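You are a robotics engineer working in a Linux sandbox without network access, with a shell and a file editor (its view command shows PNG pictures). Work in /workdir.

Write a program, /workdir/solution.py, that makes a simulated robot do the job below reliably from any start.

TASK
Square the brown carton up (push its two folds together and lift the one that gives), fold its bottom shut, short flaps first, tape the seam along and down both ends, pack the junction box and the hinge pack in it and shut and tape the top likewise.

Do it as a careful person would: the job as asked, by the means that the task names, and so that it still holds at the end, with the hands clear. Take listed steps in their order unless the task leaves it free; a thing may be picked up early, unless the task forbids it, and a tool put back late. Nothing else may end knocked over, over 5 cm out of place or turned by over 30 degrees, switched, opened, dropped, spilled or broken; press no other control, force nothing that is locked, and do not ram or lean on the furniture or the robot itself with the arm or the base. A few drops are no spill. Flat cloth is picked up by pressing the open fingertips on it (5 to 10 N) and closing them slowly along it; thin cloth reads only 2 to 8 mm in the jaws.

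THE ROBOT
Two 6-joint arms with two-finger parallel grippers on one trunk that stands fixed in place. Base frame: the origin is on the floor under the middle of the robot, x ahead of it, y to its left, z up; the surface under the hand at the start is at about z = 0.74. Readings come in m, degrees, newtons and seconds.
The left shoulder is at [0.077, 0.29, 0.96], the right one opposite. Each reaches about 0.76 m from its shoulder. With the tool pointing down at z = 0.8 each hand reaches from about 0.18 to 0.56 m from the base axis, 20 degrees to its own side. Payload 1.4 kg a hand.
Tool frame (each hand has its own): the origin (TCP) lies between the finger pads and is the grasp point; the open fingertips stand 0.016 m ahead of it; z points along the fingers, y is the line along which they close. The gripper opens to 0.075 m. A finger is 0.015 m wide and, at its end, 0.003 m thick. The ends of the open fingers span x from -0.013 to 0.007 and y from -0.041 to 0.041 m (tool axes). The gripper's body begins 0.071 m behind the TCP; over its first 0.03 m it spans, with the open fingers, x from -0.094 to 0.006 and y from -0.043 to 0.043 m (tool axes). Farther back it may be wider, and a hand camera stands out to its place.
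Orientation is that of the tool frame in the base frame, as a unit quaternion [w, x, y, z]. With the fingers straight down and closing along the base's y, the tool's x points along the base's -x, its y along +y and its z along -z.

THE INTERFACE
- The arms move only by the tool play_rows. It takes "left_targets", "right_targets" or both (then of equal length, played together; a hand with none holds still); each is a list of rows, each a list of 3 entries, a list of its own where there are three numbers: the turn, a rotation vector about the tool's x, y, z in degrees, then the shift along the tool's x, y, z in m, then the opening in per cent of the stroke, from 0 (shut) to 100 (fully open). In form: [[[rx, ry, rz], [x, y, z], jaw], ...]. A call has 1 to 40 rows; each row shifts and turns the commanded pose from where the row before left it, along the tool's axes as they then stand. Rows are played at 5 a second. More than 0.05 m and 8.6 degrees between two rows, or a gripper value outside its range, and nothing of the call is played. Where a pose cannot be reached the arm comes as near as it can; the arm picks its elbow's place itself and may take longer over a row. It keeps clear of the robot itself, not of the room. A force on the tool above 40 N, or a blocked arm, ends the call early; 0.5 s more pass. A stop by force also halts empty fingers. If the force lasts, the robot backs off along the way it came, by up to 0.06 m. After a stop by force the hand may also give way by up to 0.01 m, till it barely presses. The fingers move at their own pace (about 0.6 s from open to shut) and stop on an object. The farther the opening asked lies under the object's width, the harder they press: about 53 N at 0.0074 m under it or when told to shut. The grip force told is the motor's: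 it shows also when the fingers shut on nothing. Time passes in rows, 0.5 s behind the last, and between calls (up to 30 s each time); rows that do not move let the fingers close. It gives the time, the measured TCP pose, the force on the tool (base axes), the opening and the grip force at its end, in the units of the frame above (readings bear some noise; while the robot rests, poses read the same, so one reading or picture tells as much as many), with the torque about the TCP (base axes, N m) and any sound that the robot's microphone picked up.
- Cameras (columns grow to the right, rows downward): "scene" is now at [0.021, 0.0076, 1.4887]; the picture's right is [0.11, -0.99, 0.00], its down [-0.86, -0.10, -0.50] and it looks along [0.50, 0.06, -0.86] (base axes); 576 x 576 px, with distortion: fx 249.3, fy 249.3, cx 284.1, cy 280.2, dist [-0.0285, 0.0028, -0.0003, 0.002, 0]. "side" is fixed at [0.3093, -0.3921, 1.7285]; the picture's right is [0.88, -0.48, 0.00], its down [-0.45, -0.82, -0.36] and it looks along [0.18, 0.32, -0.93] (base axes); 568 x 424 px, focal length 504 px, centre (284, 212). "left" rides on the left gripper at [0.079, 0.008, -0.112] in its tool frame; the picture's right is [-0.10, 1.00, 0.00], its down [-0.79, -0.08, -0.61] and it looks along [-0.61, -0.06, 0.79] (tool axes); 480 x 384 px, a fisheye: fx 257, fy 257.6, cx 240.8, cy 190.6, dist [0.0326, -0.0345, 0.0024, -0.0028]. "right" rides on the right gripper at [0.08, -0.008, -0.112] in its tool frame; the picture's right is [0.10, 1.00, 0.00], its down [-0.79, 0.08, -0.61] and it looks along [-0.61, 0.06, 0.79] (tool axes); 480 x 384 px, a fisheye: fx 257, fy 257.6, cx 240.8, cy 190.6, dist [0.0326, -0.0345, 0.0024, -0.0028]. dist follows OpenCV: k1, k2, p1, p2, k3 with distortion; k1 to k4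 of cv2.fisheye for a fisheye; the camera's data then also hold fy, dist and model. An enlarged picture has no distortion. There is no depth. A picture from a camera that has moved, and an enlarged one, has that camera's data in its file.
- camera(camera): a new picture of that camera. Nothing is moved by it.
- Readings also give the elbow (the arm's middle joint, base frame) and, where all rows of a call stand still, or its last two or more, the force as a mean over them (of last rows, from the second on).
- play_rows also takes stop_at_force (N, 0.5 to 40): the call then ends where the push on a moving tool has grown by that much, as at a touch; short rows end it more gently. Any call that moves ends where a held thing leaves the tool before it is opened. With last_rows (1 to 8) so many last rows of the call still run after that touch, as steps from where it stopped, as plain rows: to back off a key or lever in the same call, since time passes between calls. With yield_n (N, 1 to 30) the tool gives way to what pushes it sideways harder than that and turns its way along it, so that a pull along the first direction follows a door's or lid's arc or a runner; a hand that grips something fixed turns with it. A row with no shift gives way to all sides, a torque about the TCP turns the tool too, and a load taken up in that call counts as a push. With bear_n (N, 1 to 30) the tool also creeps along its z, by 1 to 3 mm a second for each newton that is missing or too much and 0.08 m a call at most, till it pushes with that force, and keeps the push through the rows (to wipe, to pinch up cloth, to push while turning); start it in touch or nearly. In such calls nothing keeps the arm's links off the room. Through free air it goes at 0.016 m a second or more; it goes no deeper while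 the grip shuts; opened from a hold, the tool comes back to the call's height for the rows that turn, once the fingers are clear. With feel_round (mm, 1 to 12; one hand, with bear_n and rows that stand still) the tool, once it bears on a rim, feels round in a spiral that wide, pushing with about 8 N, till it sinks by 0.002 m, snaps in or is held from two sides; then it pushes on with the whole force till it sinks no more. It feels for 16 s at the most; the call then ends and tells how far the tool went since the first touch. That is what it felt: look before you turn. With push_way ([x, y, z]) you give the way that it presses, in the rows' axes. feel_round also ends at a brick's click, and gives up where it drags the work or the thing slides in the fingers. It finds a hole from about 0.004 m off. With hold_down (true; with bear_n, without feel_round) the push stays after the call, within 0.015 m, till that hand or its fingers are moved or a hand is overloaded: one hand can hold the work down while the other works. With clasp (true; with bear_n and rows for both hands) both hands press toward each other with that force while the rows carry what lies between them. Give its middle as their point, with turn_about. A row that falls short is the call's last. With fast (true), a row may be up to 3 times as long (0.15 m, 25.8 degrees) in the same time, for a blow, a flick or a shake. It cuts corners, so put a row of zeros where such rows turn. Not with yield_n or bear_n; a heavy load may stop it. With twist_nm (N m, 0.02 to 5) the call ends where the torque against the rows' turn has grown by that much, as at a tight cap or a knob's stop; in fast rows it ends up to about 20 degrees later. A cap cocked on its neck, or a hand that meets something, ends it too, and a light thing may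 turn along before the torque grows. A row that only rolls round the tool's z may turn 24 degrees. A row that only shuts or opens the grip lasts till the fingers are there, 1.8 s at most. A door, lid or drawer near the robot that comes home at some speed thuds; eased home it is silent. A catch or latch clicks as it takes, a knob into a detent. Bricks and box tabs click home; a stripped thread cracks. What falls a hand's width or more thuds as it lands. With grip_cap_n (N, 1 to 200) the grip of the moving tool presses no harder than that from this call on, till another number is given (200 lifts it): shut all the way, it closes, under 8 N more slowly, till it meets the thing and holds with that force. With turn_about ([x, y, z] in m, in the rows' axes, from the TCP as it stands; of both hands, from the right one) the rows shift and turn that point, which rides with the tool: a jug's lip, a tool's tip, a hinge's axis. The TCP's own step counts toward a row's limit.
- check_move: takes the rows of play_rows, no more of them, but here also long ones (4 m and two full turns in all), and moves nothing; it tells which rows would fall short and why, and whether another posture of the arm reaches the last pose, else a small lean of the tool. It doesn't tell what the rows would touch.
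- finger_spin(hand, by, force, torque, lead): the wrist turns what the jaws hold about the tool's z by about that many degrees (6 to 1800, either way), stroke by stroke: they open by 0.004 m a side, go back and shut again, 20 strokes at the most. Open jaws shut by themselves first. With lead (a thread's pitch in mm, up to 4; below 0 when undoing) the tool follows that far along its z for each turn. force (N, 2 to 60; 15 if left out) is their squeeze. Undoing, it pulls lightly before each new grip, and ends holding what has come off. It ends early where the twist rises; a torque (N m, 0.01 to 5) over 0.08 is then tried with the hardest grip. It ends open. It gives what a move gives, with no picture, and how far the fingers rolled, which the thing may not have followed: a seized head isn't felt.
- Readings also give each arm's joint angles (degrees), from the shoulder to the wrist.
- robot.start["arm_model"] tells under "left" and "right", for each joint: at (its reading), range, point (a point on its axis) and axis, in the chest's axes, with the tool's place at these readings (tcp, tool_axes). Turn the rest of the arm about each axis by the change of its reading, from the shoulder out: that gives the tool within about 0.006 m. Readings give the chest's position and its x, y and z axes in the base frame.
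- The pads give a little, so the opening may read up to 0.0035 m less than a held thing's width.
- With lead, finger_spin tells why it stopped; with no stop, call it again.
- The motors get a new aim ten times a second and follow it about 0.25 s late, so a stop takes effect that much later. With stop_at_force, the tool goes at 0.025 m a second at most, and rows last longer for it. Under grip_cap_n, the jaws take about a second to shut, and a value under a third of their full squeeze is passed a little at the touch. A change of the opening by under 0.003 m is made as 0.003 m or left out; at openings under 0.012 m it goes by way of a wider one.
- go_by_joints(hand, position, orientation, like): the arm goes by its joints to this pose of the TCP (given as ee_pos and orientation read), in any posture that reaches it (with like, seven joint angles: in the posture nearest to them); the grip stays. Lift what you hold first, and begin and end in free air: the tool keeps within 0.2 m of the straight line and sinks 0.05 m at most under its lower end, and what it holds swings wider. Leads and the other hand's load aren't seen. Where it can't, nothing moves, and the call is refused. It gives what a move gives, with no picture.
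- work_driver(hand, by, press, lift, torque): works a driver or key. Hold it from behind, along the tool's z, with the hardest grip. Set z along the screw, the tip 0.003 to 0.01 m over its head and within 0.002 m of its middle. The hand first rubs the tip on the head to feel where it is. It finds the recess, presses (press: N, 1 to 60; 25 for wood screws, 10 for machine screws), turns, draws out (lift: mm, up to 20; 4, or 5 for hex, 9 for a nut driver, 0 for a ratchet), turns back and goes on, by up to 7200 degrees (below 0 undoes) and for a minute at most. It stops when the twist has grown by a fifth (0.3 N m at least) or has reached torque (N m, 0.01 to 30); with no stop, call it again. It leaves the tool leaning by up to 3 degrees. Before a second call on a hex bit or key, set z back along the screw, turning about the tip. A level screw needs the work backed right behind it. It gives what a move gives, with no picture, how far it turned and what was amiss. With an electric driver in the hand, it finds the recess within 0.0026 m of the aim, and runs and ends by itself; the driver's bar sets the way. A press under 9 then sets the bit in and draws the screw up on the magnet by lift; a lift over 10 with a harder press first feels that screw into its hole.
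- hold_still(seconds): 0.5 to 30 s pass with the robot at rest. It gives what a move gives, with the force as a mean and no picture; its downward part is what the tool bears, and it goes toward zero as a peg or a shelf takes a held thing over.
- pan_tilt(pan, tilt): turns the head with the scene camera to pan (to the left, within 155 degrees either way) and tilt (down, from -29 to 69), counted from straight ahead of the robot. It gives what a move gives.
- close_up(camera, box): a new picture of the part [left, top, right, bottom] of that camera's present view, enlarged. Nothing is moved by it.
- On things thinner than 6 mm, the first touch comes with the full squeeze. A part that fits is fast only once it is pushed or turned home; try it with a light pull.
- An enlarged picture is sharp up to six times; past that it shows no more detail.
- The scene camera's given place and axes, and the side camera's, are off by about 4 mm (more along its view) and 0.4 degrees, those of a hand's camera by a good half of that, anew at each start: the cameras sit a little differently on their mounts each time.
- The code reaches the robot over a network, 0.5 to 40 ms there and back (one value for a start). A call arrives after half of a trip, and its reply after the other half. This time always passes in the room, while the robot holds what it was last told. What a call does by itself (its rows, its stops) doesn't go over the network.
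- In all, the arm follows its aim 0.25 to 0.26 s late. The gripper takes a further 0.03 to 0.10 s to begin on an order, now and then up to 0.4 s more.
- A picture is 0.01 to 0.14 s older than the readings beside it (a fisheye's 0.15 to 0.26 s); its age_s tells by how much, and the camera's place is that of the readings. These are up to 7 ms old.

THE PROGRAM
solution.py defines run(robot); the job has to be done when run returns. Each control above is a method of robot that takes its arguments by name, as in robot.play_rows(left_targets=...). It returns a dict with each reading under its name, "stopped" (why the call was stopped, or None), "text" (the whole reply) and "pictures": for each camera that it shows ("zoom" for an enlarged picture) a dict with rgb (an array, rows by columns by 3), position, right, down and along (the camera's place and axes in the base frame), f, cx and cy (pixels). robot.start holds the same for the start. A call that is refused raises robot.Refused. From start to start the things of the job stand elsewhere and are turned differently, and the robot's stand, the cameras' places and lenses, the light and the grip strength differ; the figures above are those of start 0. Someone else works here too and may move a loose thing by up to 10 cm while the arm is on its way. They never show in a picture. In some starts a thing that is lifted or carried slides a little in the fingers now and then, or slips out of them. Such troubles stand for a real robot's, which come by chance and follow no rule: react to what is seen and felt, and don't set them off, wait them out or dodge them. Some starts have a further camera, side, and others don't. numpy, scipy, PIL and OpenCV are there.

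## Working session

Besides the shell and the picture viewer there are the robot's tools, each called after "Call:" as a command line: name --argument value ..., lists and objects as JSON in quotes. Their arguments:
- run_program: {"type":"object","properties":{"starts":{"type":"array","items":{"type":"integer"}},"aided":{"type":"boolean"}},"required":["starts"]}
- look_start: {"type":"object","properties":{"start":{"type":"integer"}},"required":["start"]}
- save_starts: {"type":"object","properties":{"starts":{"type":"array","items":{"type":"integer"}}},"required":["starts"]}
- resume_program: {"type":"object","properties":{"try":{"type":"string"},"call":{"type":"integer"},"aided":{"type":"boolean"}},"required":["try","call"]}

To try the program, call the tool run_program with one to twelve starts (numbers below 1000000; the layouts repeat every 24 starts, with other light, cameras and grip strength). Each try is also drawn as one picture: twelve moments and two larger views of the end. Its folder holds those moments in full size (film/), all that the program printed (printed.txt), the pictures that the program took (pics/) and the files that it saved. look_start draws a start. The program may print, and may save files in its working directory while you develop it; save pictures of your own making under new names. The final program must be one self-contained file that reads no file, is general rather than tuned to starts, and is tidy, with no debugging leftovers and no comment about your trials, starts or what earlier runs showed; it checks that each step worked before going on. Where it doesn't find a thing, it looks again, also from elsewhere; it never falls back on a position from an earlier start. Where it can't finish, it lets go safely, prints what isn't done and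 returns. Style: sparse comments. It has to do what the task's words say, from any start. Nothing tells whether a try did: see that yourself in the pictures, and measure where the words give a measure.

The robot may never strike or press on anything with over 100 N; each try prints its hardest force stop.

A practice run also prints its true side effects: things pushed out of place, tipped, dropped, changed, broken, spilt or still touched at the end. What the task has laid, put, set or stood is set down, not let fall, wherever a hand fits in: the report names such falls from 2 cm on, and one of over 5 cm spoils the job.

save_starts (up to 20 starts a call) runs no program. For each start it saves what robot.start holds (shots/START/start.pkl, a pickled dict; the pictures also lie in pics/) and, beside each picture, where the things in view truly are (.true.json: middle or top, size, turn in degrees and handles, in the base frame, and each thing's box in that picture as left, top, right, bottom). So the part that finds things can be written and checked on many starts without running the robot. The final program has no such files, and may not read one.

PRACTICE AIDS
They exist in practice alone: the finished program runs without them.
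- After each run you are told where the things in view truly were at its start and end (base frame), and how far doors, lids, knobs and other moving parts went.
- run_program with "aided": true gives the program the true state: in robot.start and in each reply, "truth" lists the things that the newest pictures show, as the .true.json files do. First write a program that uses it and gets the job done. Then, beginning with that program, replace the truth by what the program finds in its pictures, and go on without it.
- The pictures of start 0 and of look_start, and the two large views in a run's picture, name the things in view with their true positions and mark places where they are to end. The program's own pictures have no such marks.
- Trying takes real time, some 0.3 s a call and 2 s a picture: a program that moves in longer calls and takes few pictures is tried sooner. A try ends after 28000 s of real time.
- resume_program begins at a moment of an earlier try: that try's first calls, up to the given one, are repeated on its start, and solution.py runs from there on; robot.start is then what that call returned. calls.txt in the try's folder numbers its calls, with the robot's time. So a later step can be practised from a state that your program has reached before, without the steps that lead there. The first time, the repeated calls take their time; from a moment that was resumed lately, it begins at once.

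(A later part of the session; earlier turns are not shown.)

View /workdir/v/b.png

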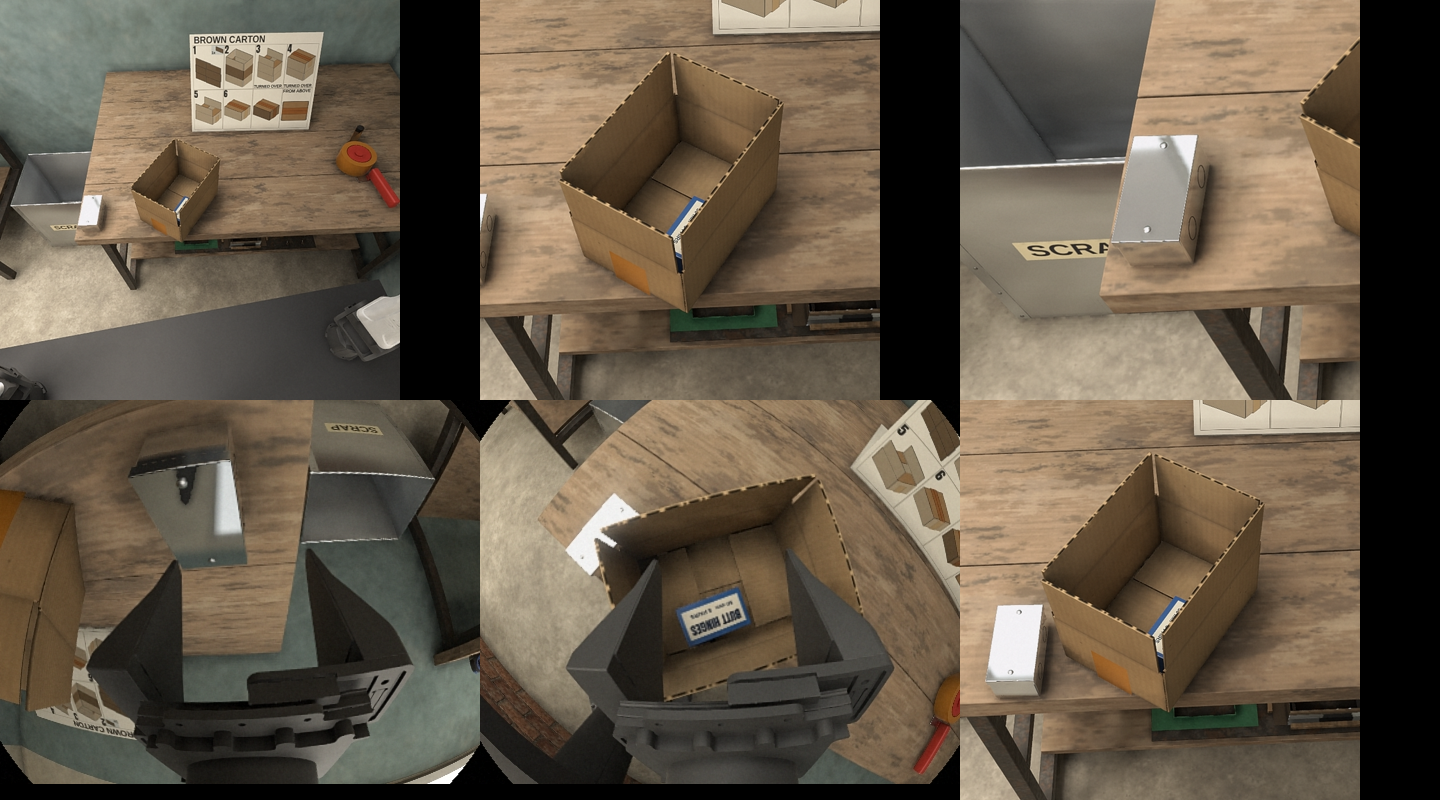

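View /workdir/v/a.png

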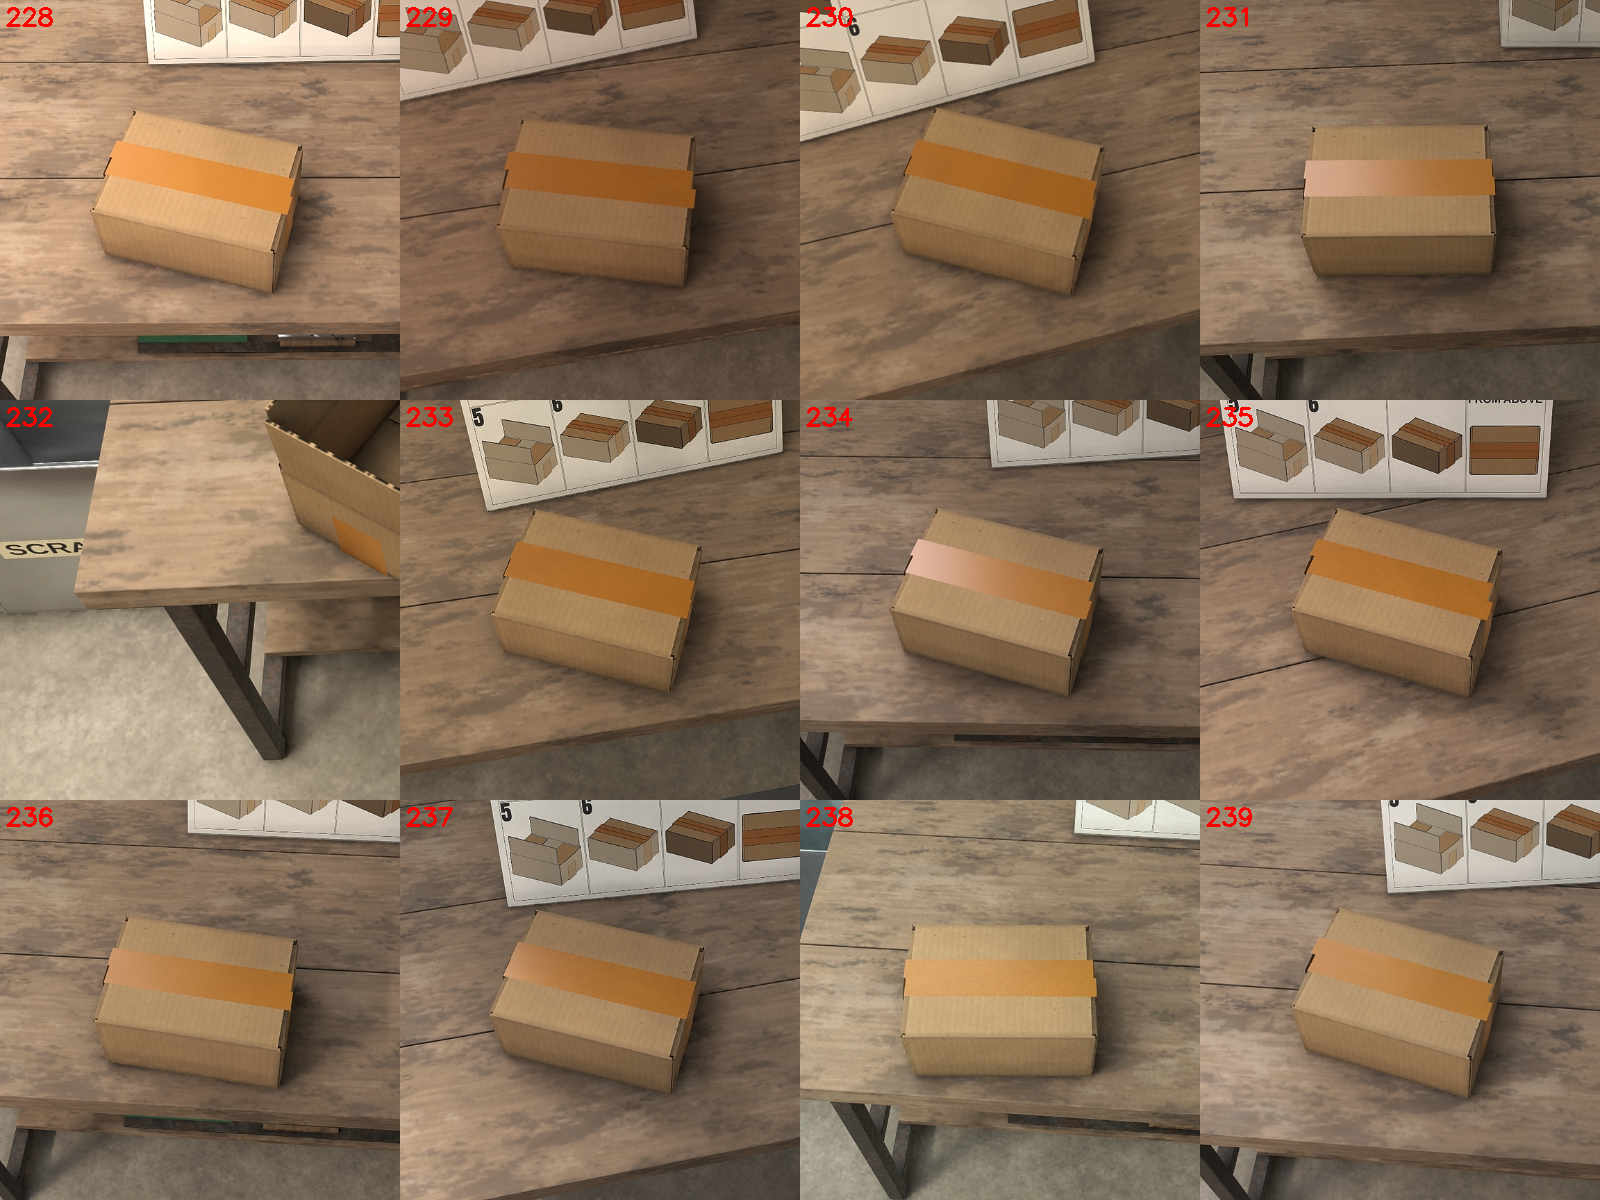

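```bash
cd /workdir && python3 - <<'E'
from PIL import Image
d='/workdir/runs/163_start232/pics/'
n=['447_zoom','449_zoom','451_zoom','453_zoom','460_zoom','462_zoom']
W=Image.new('RGB',(400*3,400*2))
for i,k in enumerate(n):
    im=Image.open(d+k+'.png'); im.thumbnail((400,400)); W.paste(im,((i%3)*400,(i//3)*400))
W.save('/workdir/v/b.png')
E
cat src/goods.py; cat src/work.py
```

```text
def lowered(P):
    return [shifted(P, Z * h) for h in (0.04, 0.012, 0)]


class Packer(Mover):
    """Handles the things that go into the carton."""

    filled = 0.002

    def parking(self, name, zones):
        """The best place for a thing in the left hand's reach that leaves the zones free and room for the other, and by how much it beats the present one."""
        places, outlines, cost = self.places(name, zones)
        for other in self.things.keys() - {name}:
            later, _, price = self.places(other, zones)
            few = np.r_[0, np.argsort(price)[:300:2]]
            crowding = 2 * np.maximum([0.04 - distance(outlines, [(P, self.things[other][1] - X * 0.015)]).min(1) for P in later[few]], 0)
            cost += crowding[0] + (crowding + price[few, None]).min(0)
        return places[1 + cost[1:].argmin()], cost[0] - cost[1:].min()

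    def draw(self, name):
        """Draws a far thing nearer under the pad of the upper finger."""
        bot, (P, half), solids, options = self.bot, self.things[name], self.around(*self.carton, but=name), []
        for s in SIDES:
            back = unit((BASE[s] - P[:3, 3]) * (1, 1, 0))
            pull = unit(unit((BASE["left"] - P[:3, 3]) * (1, 1, 0)) + 0.3 * back)
            for lean in (30, 40, 50, 60):
                gap = min(0.045, (2 * half[2] - 0.009) / arc(1, lean)[1])
                p = P[:3, 3] + Z * half[2] + back * max(0, min(half[:2] / (abs(back @ P[:3, :2]) + 1e-9)) - arc(gap, lean)[0])
                for flip in (1, -1):
                    pad, R = vec(0, -flip * gap / 2, 0.016), down(heading(-back) + flip * 90, lean, heading(-back))
                    ends = np.array([tip(p + d, R, pad) for d in (Z * 0.035 + back * 0.012, ORIGIN, pull * 0.09)])
                    options.append((min(ease(s, ends, solids[1:], gap).min(), 0.5) - lean / 60, s, pad, pull, ends))
        _, s, pad, pull, (over, on, end) = max(options, key=lambda option: option[0]); print("draw", s, round(_, 2), pad, on[:3, 2].round(2))
        self.travel(solids + [(P, half)], {s: abs(pad[1]) / 0.000375}, **{**REST, s: over})
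        bot.go(s, shifted(over, -Z * 0.03), shifted(on, Z * 0.005), shifted(on, -Z * 0.006), pressing(s, on, -Z * 4, pad), speed=0.04, rest=1); gt(name, s, pad)
        bot.go(s, pressing(s, on, pull * 2 - Z * 5, pad), pressing(s, end, pull * 2 - Z * 5, pad), speed=0.05); gt(name, s, pad)
        bot.go(s, bot.hand(s), shifted(bot.hand(s), Z * 0.06))
        self.things[name] = shifted(P, pull * 0.08), half

    def slots(self, K, half, far):
        """Ways of a thing onto the carton's floor along its far or near wall, leaned to give the fingers room."""
        floor = pose(at(K, -Y * (CREASES[1] - BOARD / 2)), rot(Z, heading(K[:3, 0])))
        across = np.cross(K[:3, 3] - BASE["left"], Z)
        ends = [floor @ pose((u, far * (0.033 - half[1]), 0.003), rot(X, far * lean)) @ pose((0, far * half[1], half[2]))
                for u in (-0.03, -0.022) for lean in (12, 16, 20)]
        return [[blend(pose(at(floor, (-0.012, 0, 0.225)), rot(across, lean) @ Q[:3, :3]), Q, t) for t in (0, 0.5, 0.85, 1)]
                for lean in (15, 30, 45) for Q in ends]

    def grasp(self, P, half, ways, solids):
        """The best grip across a thing's width for taking it from P along one of the ways."""
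        options = [(along, lean, flip) for along in (0, -0.012, 0.012, -0.024) for lean in range(-24, 62, 6) for flip in (0, 180)]
        grips = np.array([pose(R=rot(Z, flip)) @ pose((along, 0, half[2] - 0.007 - abs(lean) / 8000), down(0, lean)) for along, lean, flip in options])
        alike = P, P @ pose(R=rot(Z, 180))
        take = np.min([[ease("left", shifted(Q, Z * h) @ grips, solids, 0.075) for Q in alike] for h in (0, 0.05)], 0)
        score = np.array([np.min([take.max(0), *(ease("left", Q @ grips, solids, 2 * half[1] + 0.008) for Q in way)], 0) for way in ways])
        way, grip = np.unravel_index(np.argmax(np.minimum(score, 0.7) - [abs(along) * 8 + abs(lean) / 500 for along, lean, _ in options]), score.shape); print("grasp", score[way, grip].round(2), way, options[grip])
        return score[way, grip], alike[take[:, grip].argmax()], grips[grip], ways[way]

    def carry(self, name, ways, snug=ORIGIN):
        """Takes a thing along one of the ways with the left hand and sets it down. False if no grip serves."""
        bot, (P, half), solids = self.bot, self.things[name], self.around(*self.carton, but=name)
        score, P, grip, way = self.grasp(P, half, ways, solids)
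        if score < 0.2:
            return False
        self.travel(solids + [(P, half)], dict(left=100), right=REST["right"], left=shifted(P, Z * 0.05) @ grip)
        cam = self.glance("left")
        if cv2.mean(cam["wood"], cover(cam, [at(P, CUBE[1::2] * half)]))[0] > 0.35:
            raise Stopped("the thing has been moved")
        bot.go("left", P @ grip, speed=0.07)
        bot.grip("left", 0, grip_cap_n=18); st("taken", "left")
        if abs(bot.opening("left") - 2 * half[1]) > 0.008:
            raise Stopped("the grip has missed")
        bot.load["left"], bot.cargo["left"] = (1.3, inv(grip)[:3, 3]), at(inv(grip), CUBE * half)
        try:
            self.set_down(name, grip, way, solids, snug)
        except Stopped:
            if not bot.jaw["left"] and bot.opening("left") > 0.02:
                self.set_down(name, grip, lowered(P), solids)
            raise
        return True

    def park(self, name, zones, anyway=False):
        for _ in range(6):
            self.travel(self.around(*self.carton), left=PARK["left"], right=REST["right"])
            self.good(name)
            Q, gain = self.parking(name, zones)
            if gain < 0.015 and not anyway:
                return
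            with self.guarded():
                if self.carry(name, [lowered(Q)]):
                    anyway = False
                else:
                    self.draw(name)

    def pack(self, name, far):
        """A thing counts as packed on two of three signs: it was let go inside, the carton looks fuller, it is gone from the bench."""
        for _ in tries(6, f"the {name} does not go into the carton"):
            self.travel(self.around(*self.carton), left=PARK["left"])
            K = self.see()[0]
            with self.guarded():
                if not self.carry(name, self.slots(K, self.good(name)[1], far), K[:3, :3] @ (-0.005, 0, -0.013 * far)):
                    self.park(name, [(K, vec(0.15, 0.1, 0.12))], anyway=True)
                    continue
            area = self.contents()
            self.stand_back()
            inside = lambda P, K=self.see()[0]: distance(P[:3, 3], [(K, vec(LONG, 1, SHORT) / 2)]) < 0
            score, P, _ = self.find_good(self.overview(-0.1), name); print("signs", inside(self.things[name][0]), round(score, 2), inside(P))
            if sum((inside(self.things[name][0]), area > self.filled + 0.0008, score < 1.1 or inside(P))) > 1:
                self.filled = area
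                del self.things[name]; gt(name)
                return

    def set_down(self, name, grip, way, solids, snug=ORIGIN):
        bot = self.bot
        bot.go("left", shifted(bot.hand("left"), Z * 0.035))
        self.travel(solids, left=way[0] @ grip)
        bot.go("left", *[Q @ grip for Q in way[1:-1]], speed=0.08)
        bot.go("left", *[shifted(way[-1], snug + Z * h) @ grip for h in (way[-2][2, 3] - way[-1][2, 3], 0)], speed=0.03); st("down", "left")
        if bot.opening("left") < 0.02:
            raise Stopped("the thing has left the hand")
        bot.load["left"], bot.cargo["left"] = (0.0, TIP), np.zeros((0, 3))
        self.things[name] = way[-1], self.things[name][1]
        bot.grip("left", min(100, (bot.opening("left") + 0.009) / 0.00075))
        bot.go("left", bot.cmd["left"] @ pose(-Z * 0.03), speed=0.04)
        bot.go("left", *[Q @ grip @ pose(-Z * 0.015) for Q in way[-3::-1]])

    def contents(self):
        """The area of what lies in the carton, as the left hand's camera sees it from above."""
        K, solids = self.carton[0], self.around(*self.carton)
        out = heading(K[:3, 3] - BASE["left"])
        views = np.array([pose(K[:3, 3], down(spin, slant, out)) @ pose(-Z * 0.32)
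                          for slant in range(0, 40, 6) for spin in range(0, 360, 20)]) @ inv(self.eyes["left"][0])
        self.travel(solids, dict(left=100), right=PARK["right"], left=views[ease("left", views, solids, 0.075).clip(max=0.3).argmax()])
        cam = self.glance("left"); cv2.imwrite(f"in{self.robot.n}.png", cam["rgb"][..., ::-1])
        floor = at(K, np.dstack(np.broadcast_arrays(np.linspace(-0.09, 0.09, 90), -0.008, np.linspace(-0.07, 0.07, 70)[:, None])))
        area = np.prod(sample(cam, floor, cam["grey"] + cam["blue"]), 0).sum() * 0.002 ** 2; print("contents", round(area, 4))
        return area

    def places(self, name, zones):
        """Places for a thing, the present one first, its outline at each, and what speaks against each."""
        P, half = self.things[name]
        spots = grid(self.z + half[2])[120:500:8, 680::8].reshape(-1, 3)
        places = np.array([P] + [pose(p, rot(Z, heading(p - BASE["left"]))) for p in spots])
        outlines = carried(places, np.r_[CUBE[::2], [Y, -Y]] * half * (1, 1, 0) - Z * half[2])
        x, y, _ = np.moveaxis(at(inv(self.bench), outlines), -1, 0)
        far = np.linalg.norm((places[:, :3, 3] - BASE["left"])[:, :2], axis=1)
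        lacks = [0.02 - np.minimum(x, -y).min(1), abs(far - 0.47) - 0.12,
                 0.025 - distance(outlines, zones).min(1), 0.04 - distance(outlines, [self.leaflet]).min(1)]
        return places, outlines, np.maximum(lacks, 0).T @ (4, 1, 1, 2) + 0.02 * abs(far - 0.45) + 0.01 * np.linalg.norm((places - P)[:, :3, 3], axis=1)


class Work(Taper):
    """The steps of the job."""

    def choose_spot(self, gap):
        """Where the carton is to stand: in good reach of both hands, with room to turn it and to lay it down to the right."""
        spots = grid(self.z)[200:440:4, 480:880:8].reshape(-1, 3)
        lacks = (0.11 - at(inv(self.bench), spots)[:, 0], gap - distance(spots, [self.leaflet]), 0.115 - distance(spots - Y * 0.14, self.fixtures()[1:]))
        inward = np.clip(0.12 - at(inv(self.bench), (0.42, -0.27, 0))[0], 0, 0.025)  # keeps the gun over the bench, too
        strain = np.linalg.norm((spots[:, :2] - (0.475 + inward, -0.04)) / (0.03, 0.06), axis=1)
        return spots[np.argmin(strain + (np.maximum(lacks, 0) ** 2).sum(0) / 0.012 ** 2)]

    def prepare(self):
        self.survey()
        self.spot, self.site = self.choose_spot(0.19), self.choose_spot(0.155); print("spot", self.spot, self.site)

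    def shut_bottom(self):
        self.stand(self.site + X * 0.01, (-106, -98))
        self.seal()

    def turn_over(self):
        self.lay_down()
        self.stand(self.site, (-55, -45, -35))

    def fill(self):
        self.pack("hinge pack", -1)
        self.pack("junction box", 1)
        self.drag = 2.0

    def steps(self):
        return [("find the things", self.prepare), ("square the carton", self.square), ("shut and tape the bottom", self.shut_bottom),
                ("turn the carton over", self.turn_over), ("pack the goods", self.fill), ("shut and tape the top", self.seal)]
```

View /workdir/v/b.png

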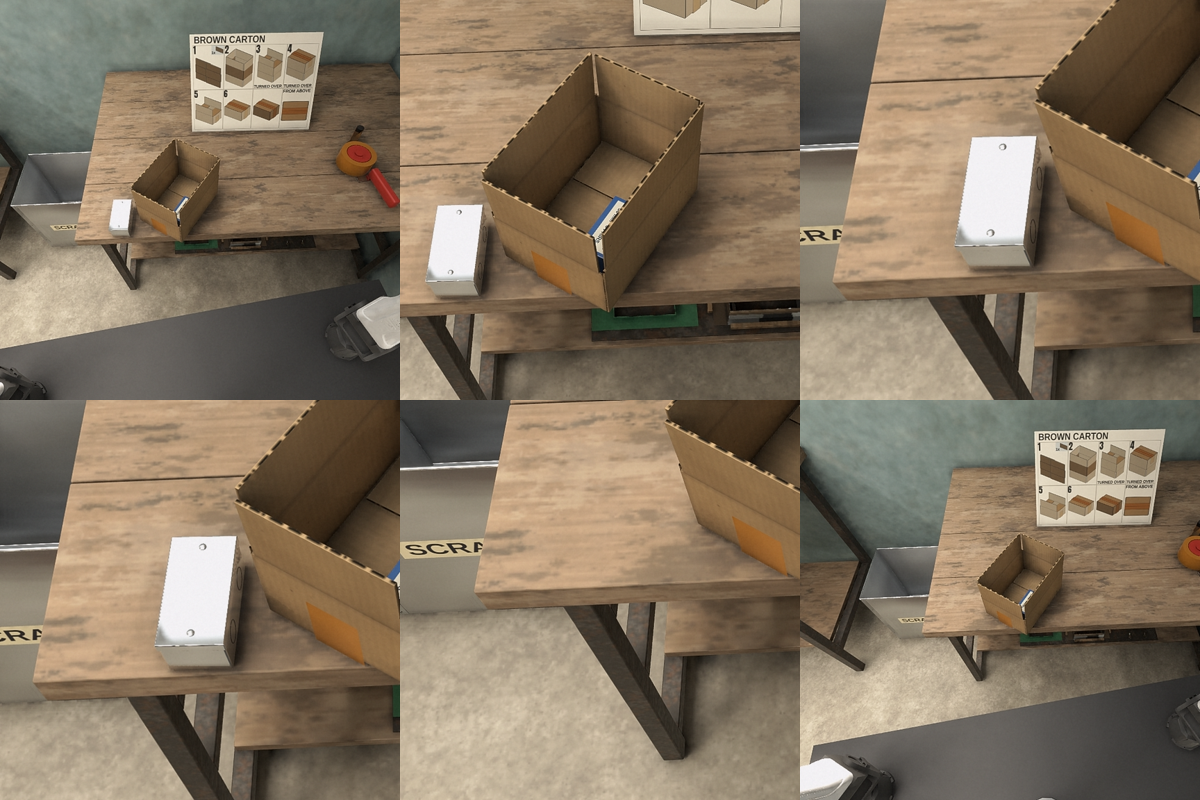

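```bash
cd /workdir && cat src/turn.py
```

```text
CORNERED = -133


def cornering(side, middle, yaw, gap, force=0.0):
    """The open hand astride the corner on its side of the shut, standing carton."""
    C = pose(middle, rot(Z, wrap(yaw + 90, 180) - 90 + 180 * (side == "left")))
    inward = heading(C[:3, 0]) - 135
    off = np.clip(wrap(-SIGN[side] * 65 - inward), -16, 16)
    p = at(C, (LONG / 2 + BOARD, SHORT / 2 + BOARD, HEIGHT - 0.028)) + rot(Z, inward - off) @ X * 0.0375 - rot(Z, inward) @ X * (gap + 0.004)
    return pressing(side, tip(p, down(inward + off, 52)), rot(Z, inward - 10) @ X * force) if force else tip(p, down(inward + off, 52))


class Turner(Squarer):
    """Stands the carton up, turns it and lays it down."""

    drag = 1.0

    def tip_up(self, K, angle, flaps, spot, yaws):
        """Tips the lying carton up by the upper flap of one end and stands it at a spot."""
        bot, i = self.bot, 6 if K[2, 2] > 0 else 4
        if flaps[i] < -5:
            flaps = bent(flaps, {i: self.find_flap(self.latest, K, angle, flaps, i, range(-45, 1, 3))}); print("flap", flaps[i])
        shape = boards(angle, flaps)
        facing = heading(-K[:3, 1])
        foot = pose((*at(K, -Y * (HEIGHT if flaps[0] > 45 else CREASES[0] + FLAP))[:2], self.z), rot(Z, facing))
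        carton = lambda F, tilt: F @ pose(R=rot(Y, tilt)) @ inv(foot) @ K
        options = [(s, g, k) for s in (-0.05, -0.025, 0, 0.025, 0.05) for g in range(-45, 50, 15) for k in (1, -1)]
        grips = np.array([shape[4 + i][0] @ pose((s, FLAP / 2 - 0.032, 0), frame(rot(Z, g) @ -Y, k * Z)) for s, g, k in options])

        def hands(F, tilt, out=0.0):
            T = carton(F, np.clip(tilt, 30, 62)) @ grips
            T[:, :, 3] = (carton(F, tilt) @ pose(shape[4 + i][0][:3, 1] * out) @ grips)[:, :, 3]
            return T @ pose(-TIP)

        best = -np.inf,
        for yaw in yaws:
            goal = pose(spot, rot(Z, facing + wrap(yaw + 90 - facing, 180))) @ pose(-X * (SHORT / 2 + BOARD))
            for side in SIDES:
                score = np.min([ease(side, hands(F, tilt, out), self.around(carton(F, tilt), angle, flaps, but=i), 0.04)
                                for F, tilt, out in ((foot, 0, 0.06), (foot, 0, 0), (foot, 30, 0), (goal, 62, 0), (goal, 90, 0), (goal, 90, 0.05))], 0)
                score = np.minimum(score, 1) - [abs(s) * 4 + abs(g) / 200 + abs(yaw - yaws[0]) / 100 for s, g, _ in options]
                if score.max() > best[0]:
                    best = score.max(), side, score.argmax(), goal
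        score, side, n, goal = best; print("stand", round(score, 2), side, options[n], heading(goal[:3, 0]).round())
        hand = lambda *state: hands(*state)[n]
        self.travel(self.around(K, angle, flaps), {side: 85}, **{**REST, side: hand(foot, 0, 0.06)})
        self.carton = carton(goal, 90), angle, bent(flaps, {i: 0})
        bot.go(side, hand(foot, 0), speed=0.06); st("in", side)
        bot.play(**{side: [hand(foot, tilt) for tilt in range(3, 31, 3)]}, jaws={side: 66}); st("raised", side)
        bot.grip(side, 0, grip_cap_n=45); st("pinch", side)
        if bot.opening(side) < 0.001:
            raise Stopped("the flap is not in the hand")
        bot.go(side, hand(shifted(foot, Z * 0.025), 30), hand(shifted(goal, Z * 0.025), 62), speed=0.08, spin=25); st("over", side)
        bot.go(side, hand(goal, 62), speed=0.04); st("down", side)
        bot.grip(side, 30); st("loose", side)
        bot.play(**{side: [hand(goal, tilt) for tilt in range(64, 91, 2)]}, jaws={side: 45}); st("stood", side)
        bot.go(side, hand(goal, 90, 0.05), jaw=60, speed=0.06); st("free", side)
        self.rest()

    def stroke(self, K, angle, flaps, by):
        """Turns the shut carton on the spot with a fingertip on each of two opposite walls."""
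        bot, sense = self.bot, np.sign(by)
        yaw = heading(K[:3, 0])
        first = -90 - 14 * sense + wrap(yaw + 90 + 14 * sense, 90)
        by = sense * min(abs(by), 48 - sense * (first + 90))
        out, along = (LONG / 2 + BOARD, 0.04) if abs(wrap(first - yaw, 180)) < 45 else (SHORT / 2 + BOARD, 0.055)
        turns = np.linspace(0, by, 3 + int(abs(by) / 5))
        paths = {}
        for s in SIDES:
            walls = [pose(K[:3, 3], rot(Z, first + t + 180 * (s == "left"))) for t in turns]
            point = lambda n, gap: at(walls[n], (out + gap, sense * along, HEIGHT - 0.025))
            stations = [(point(n, 0.004), self.around(pose(K[:3, 3], rot(Z, turns[n]) @ K[:3, :3]), angle, flaps)) for n in (0, len(turns) // 2, -1)]
            R, _ = attitude(s, stations, like=down(-SIGN[s] * 75, 55)); _ < 0.4 and print("!! att", s, round(_, 2))
            paths[s] = [pressing(s, touch(point(n, gap), walls[n][:3, 0], R), -walls[n][:3, 0] * (0 if gap else self.drag))
                        for n, gap in [(0, 0.022)] + [(n, 0) for n in range(len(turns))] + [(-1, 0.022)]]
        self.travel(self.around(K, angle, flaps), dict.fromkeys(SIDES, 0), **{s: p[0] for s, p in paths.items()}); st("ready", *SIDES)
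        bot.play(**{s: bot.line(s, p[1], speed=0.05) + p[2:-1] + p[-2:-1] + bot.line(s, p[-1], start=p[-2]) for s, p in paths.items()}); st(f"turned {yaw + by:.0f}", *SIDES)
        self.carton = nudged(K, vec(0, 0, 0, 0, 0, np.radians(by) * 0.8)), angle, flaps
        return by

    def centre(self, K, angle, flaps, spot, by):
        """Takes the shut carton's left and right corner between the open fingers and slides it to a spot."""
        bot, yaw = self.bot, heading(K[:3, 0])
        shift = np.r_[spot[:2] - K[:2, 3], 0]
        steps = np.linspace(0, 1, 3 + int(max(abs(by) / 4, np.linalg.norm(shift) / 0.01)))
        way = [(0, 0.055, 0)] + [(t, 0, 1 + self.drag) for t in steps] + [(1, 0.065, 0)]
        paths = {s: [cornering(s, K[:3, 3] + t * shift, yaw + t * by, gap, force) for t, gap, force in way] for s in SIDES}
        self.travel(self.around(K, angle, flaps), dict.fromkeys(SIDES, 100), **{s: p[0] for s, p in paths.items()}); st("ready", *SIDES)
        bot.play(**{s: bot.line(s, p[1], speed=0.06) for s, p in paths.items()}); st("clamped", *SIDES)
        bot.play(**{s: p[2:-1] for s, p in paths.items()}, rest=1); st("moved", *SIDES)
        bot.play(**{s: bot.line(s, p[-1], speed=0.08) for s, p in paths.items()}); st(f"centred {yaw + by:.0f} {spot}", *SIDES)
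        self.carton = nudged(K, vec(*shift, 0, 0, np.radians(by))), angle, flaps

    def turn(self, spot, by, slack=1.0):
        """Turns the standing carton, and slides it back to the spot while its corners stand right for that."""
        K, angle, flaps = self.carton
        for n in tries(16, "the carton does not turn"):
            yaw, tried, loose = heading(K[:3, 0]), 0, slack + n // 10
            away = np.linalg.norm((spot[:2] - K[:2, 3]) / (0.025, 0.045)) > loose or K[0, 3] < min(spot[0], 0.435) - 0.012 * loose
            turned, slant = abs(by) < 7 * loose, wrap(yaw - CORNERED, 180)
            if turned and not away:
                return
            due = away and -21 < slant < 35
            with self.guarded():
                if due and (abs(slant) < 8 or min(ik(s, cornering(s, K[:3, 3], yaw, gap))[1] for s in SIDES for gap in (0, 0.055)) > -2):
                    tried = np.clip(slant + by, -17, 25) - slant
                    self.centre(K, angle, flaps, spot, tried)
                else:
                    tried = self.stroke(K, angle, flaps, -slant if turned or due else by)
            K, angle, flaps = self.see()
            by -= tried + wrap(heading(K[:3, 0]) - yaw - tried, 180)

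    def topple(self, K, angle, flaps):
        """Lays the upside-down carton on its side: the left hand tips it, the right one stops its foot and then lets it down."""
        bot = self.bot
        tall, wide = HEIGHT + CREASES[0] + FLAP, SHORT + 2 * BOARD
        foot = pose((*K[:2, 3], self.z), rot(Z, -90 + wrap(heading(K[:3, 0]), 180))) @ pose(X * wide / 2)
        tilted = lambda a: foot @ pose(R=rot(Y, a))
        solids = lambda a: self.around(tilted(a) @ inv(foot) @ K, angle, flaps)
        spots = dict(push=(vec(-wide, 0, tall - 0.025), -X), stop=(vec(0, 0, 0.006), X), catch=(vec(-0.095, 0, tall), Z))
        place = lambda name, a, gap: at(tilted(a), spots[name][0] + spots[name][1] * gap)
        L, _ = attitude("left", [(place("push", a, 0.004), solids(a)) for a in (0, 45)], like=down(-70, 55))
        R, _ = attitude("right", [(place("stop", 0, 0.004), solids(20))], like=down(70, 58) @ rot(Z, -90))
        level = np.array([rot(tilted(68)[:3, 2], spin) @ down(heading(-foot[:3, 0]), lean) for spin in (0, -15, 15, -30, 30, -45, 45) for lean in (45, 35, 25)])
        C, _ = attitude("right", [(place("catch", a, 0.01), solids(a)) for a in (40, 75)], 0.05, like=level[0], among=level); print("catch", round(_, 2))
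        finger = lambda name, a, gap=0.0: touch(place(name, a, gap), tilted(a)[:3, :3] @ spots[name][1], dict(push=L, stop=R, catch=C)[name])
        self.travel(solids(0), dict.fromkeys(SIDES, 0), left=finger("push", 0, 0.025), right=shifted(finger("stop", 0, 0.025), Z * 0.02))
        bot.play(left=bot.line("left", finger("push", 0, 0.008), speed=0.05),
                 right=bot.line("right", finger("stop", 0, 0.015), finger("stop", 0, 0.004), speed=0.05)); st("ready", *SIDES)
        self.carton = tilted(90) @ inv(foot) @ K, angle, flaps
        bot.play(left=[finger("push", a) for a in range(0, 23, 2)]); st("tilted", *SIDES)
        out = shifted(finger("stop", 0, 0.11), Z * 0.04)
        bot.go("right", out)
        bot.go("right", shifted(out, Z * 0.19), shifted(finger("catch", 60), Z * 0.05), finger("catch", 42, 0.008), jaw=66); st("catch", *SIDES)
        bot.play(left=[finger("push", a) for a in range(24, 45, 2)]); st("tipped", *SIDES)
        for r in (range(42, 60, 3), range(60, 76, 3)):
            bot.play(left=bot.line("left", finger("push", 44, 0.04)), right=[finger("catch", a) for a in r]); st("down", *SIDES)
        bot.go("right", shifted(finger("catch", 75), foot[:3, 0] * 0.08 + Z * 0.01)); st("free", *SIDES)
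        self.rest()

    def turn_to(self, spot, yaw, slack=1.0):
        self.turn(spot, wrap(yaw - heading(self.carton[0][:3, 0]), 180), slack)

    def upright(self):
        return self.carton[0][2, 1] > 0.7

    def stand(self, spot, yaws):
        """Stands the lying carton up, with the end on top that counted as its bottom."""
        self.carton = upended(*self.carton)
        for _ in tries(4, "the carton does not stand up"):
            lying = self.carton
            with self.guarded():
                self.tip_up(*lying, spot, yaws)
            self.see(self.carton, lying)
            if self.upright():
                return

    def lay_down(self):
        for _ in tries(4, "the carton does not lie down"):
            self.turn_to(self.spot + Y * 0.05, -177)
            standing = self.carton
            with self.guarded():
                self.topple(*standing)
            self.see(self.carton, standing)
            if not self.upright():
                return
```

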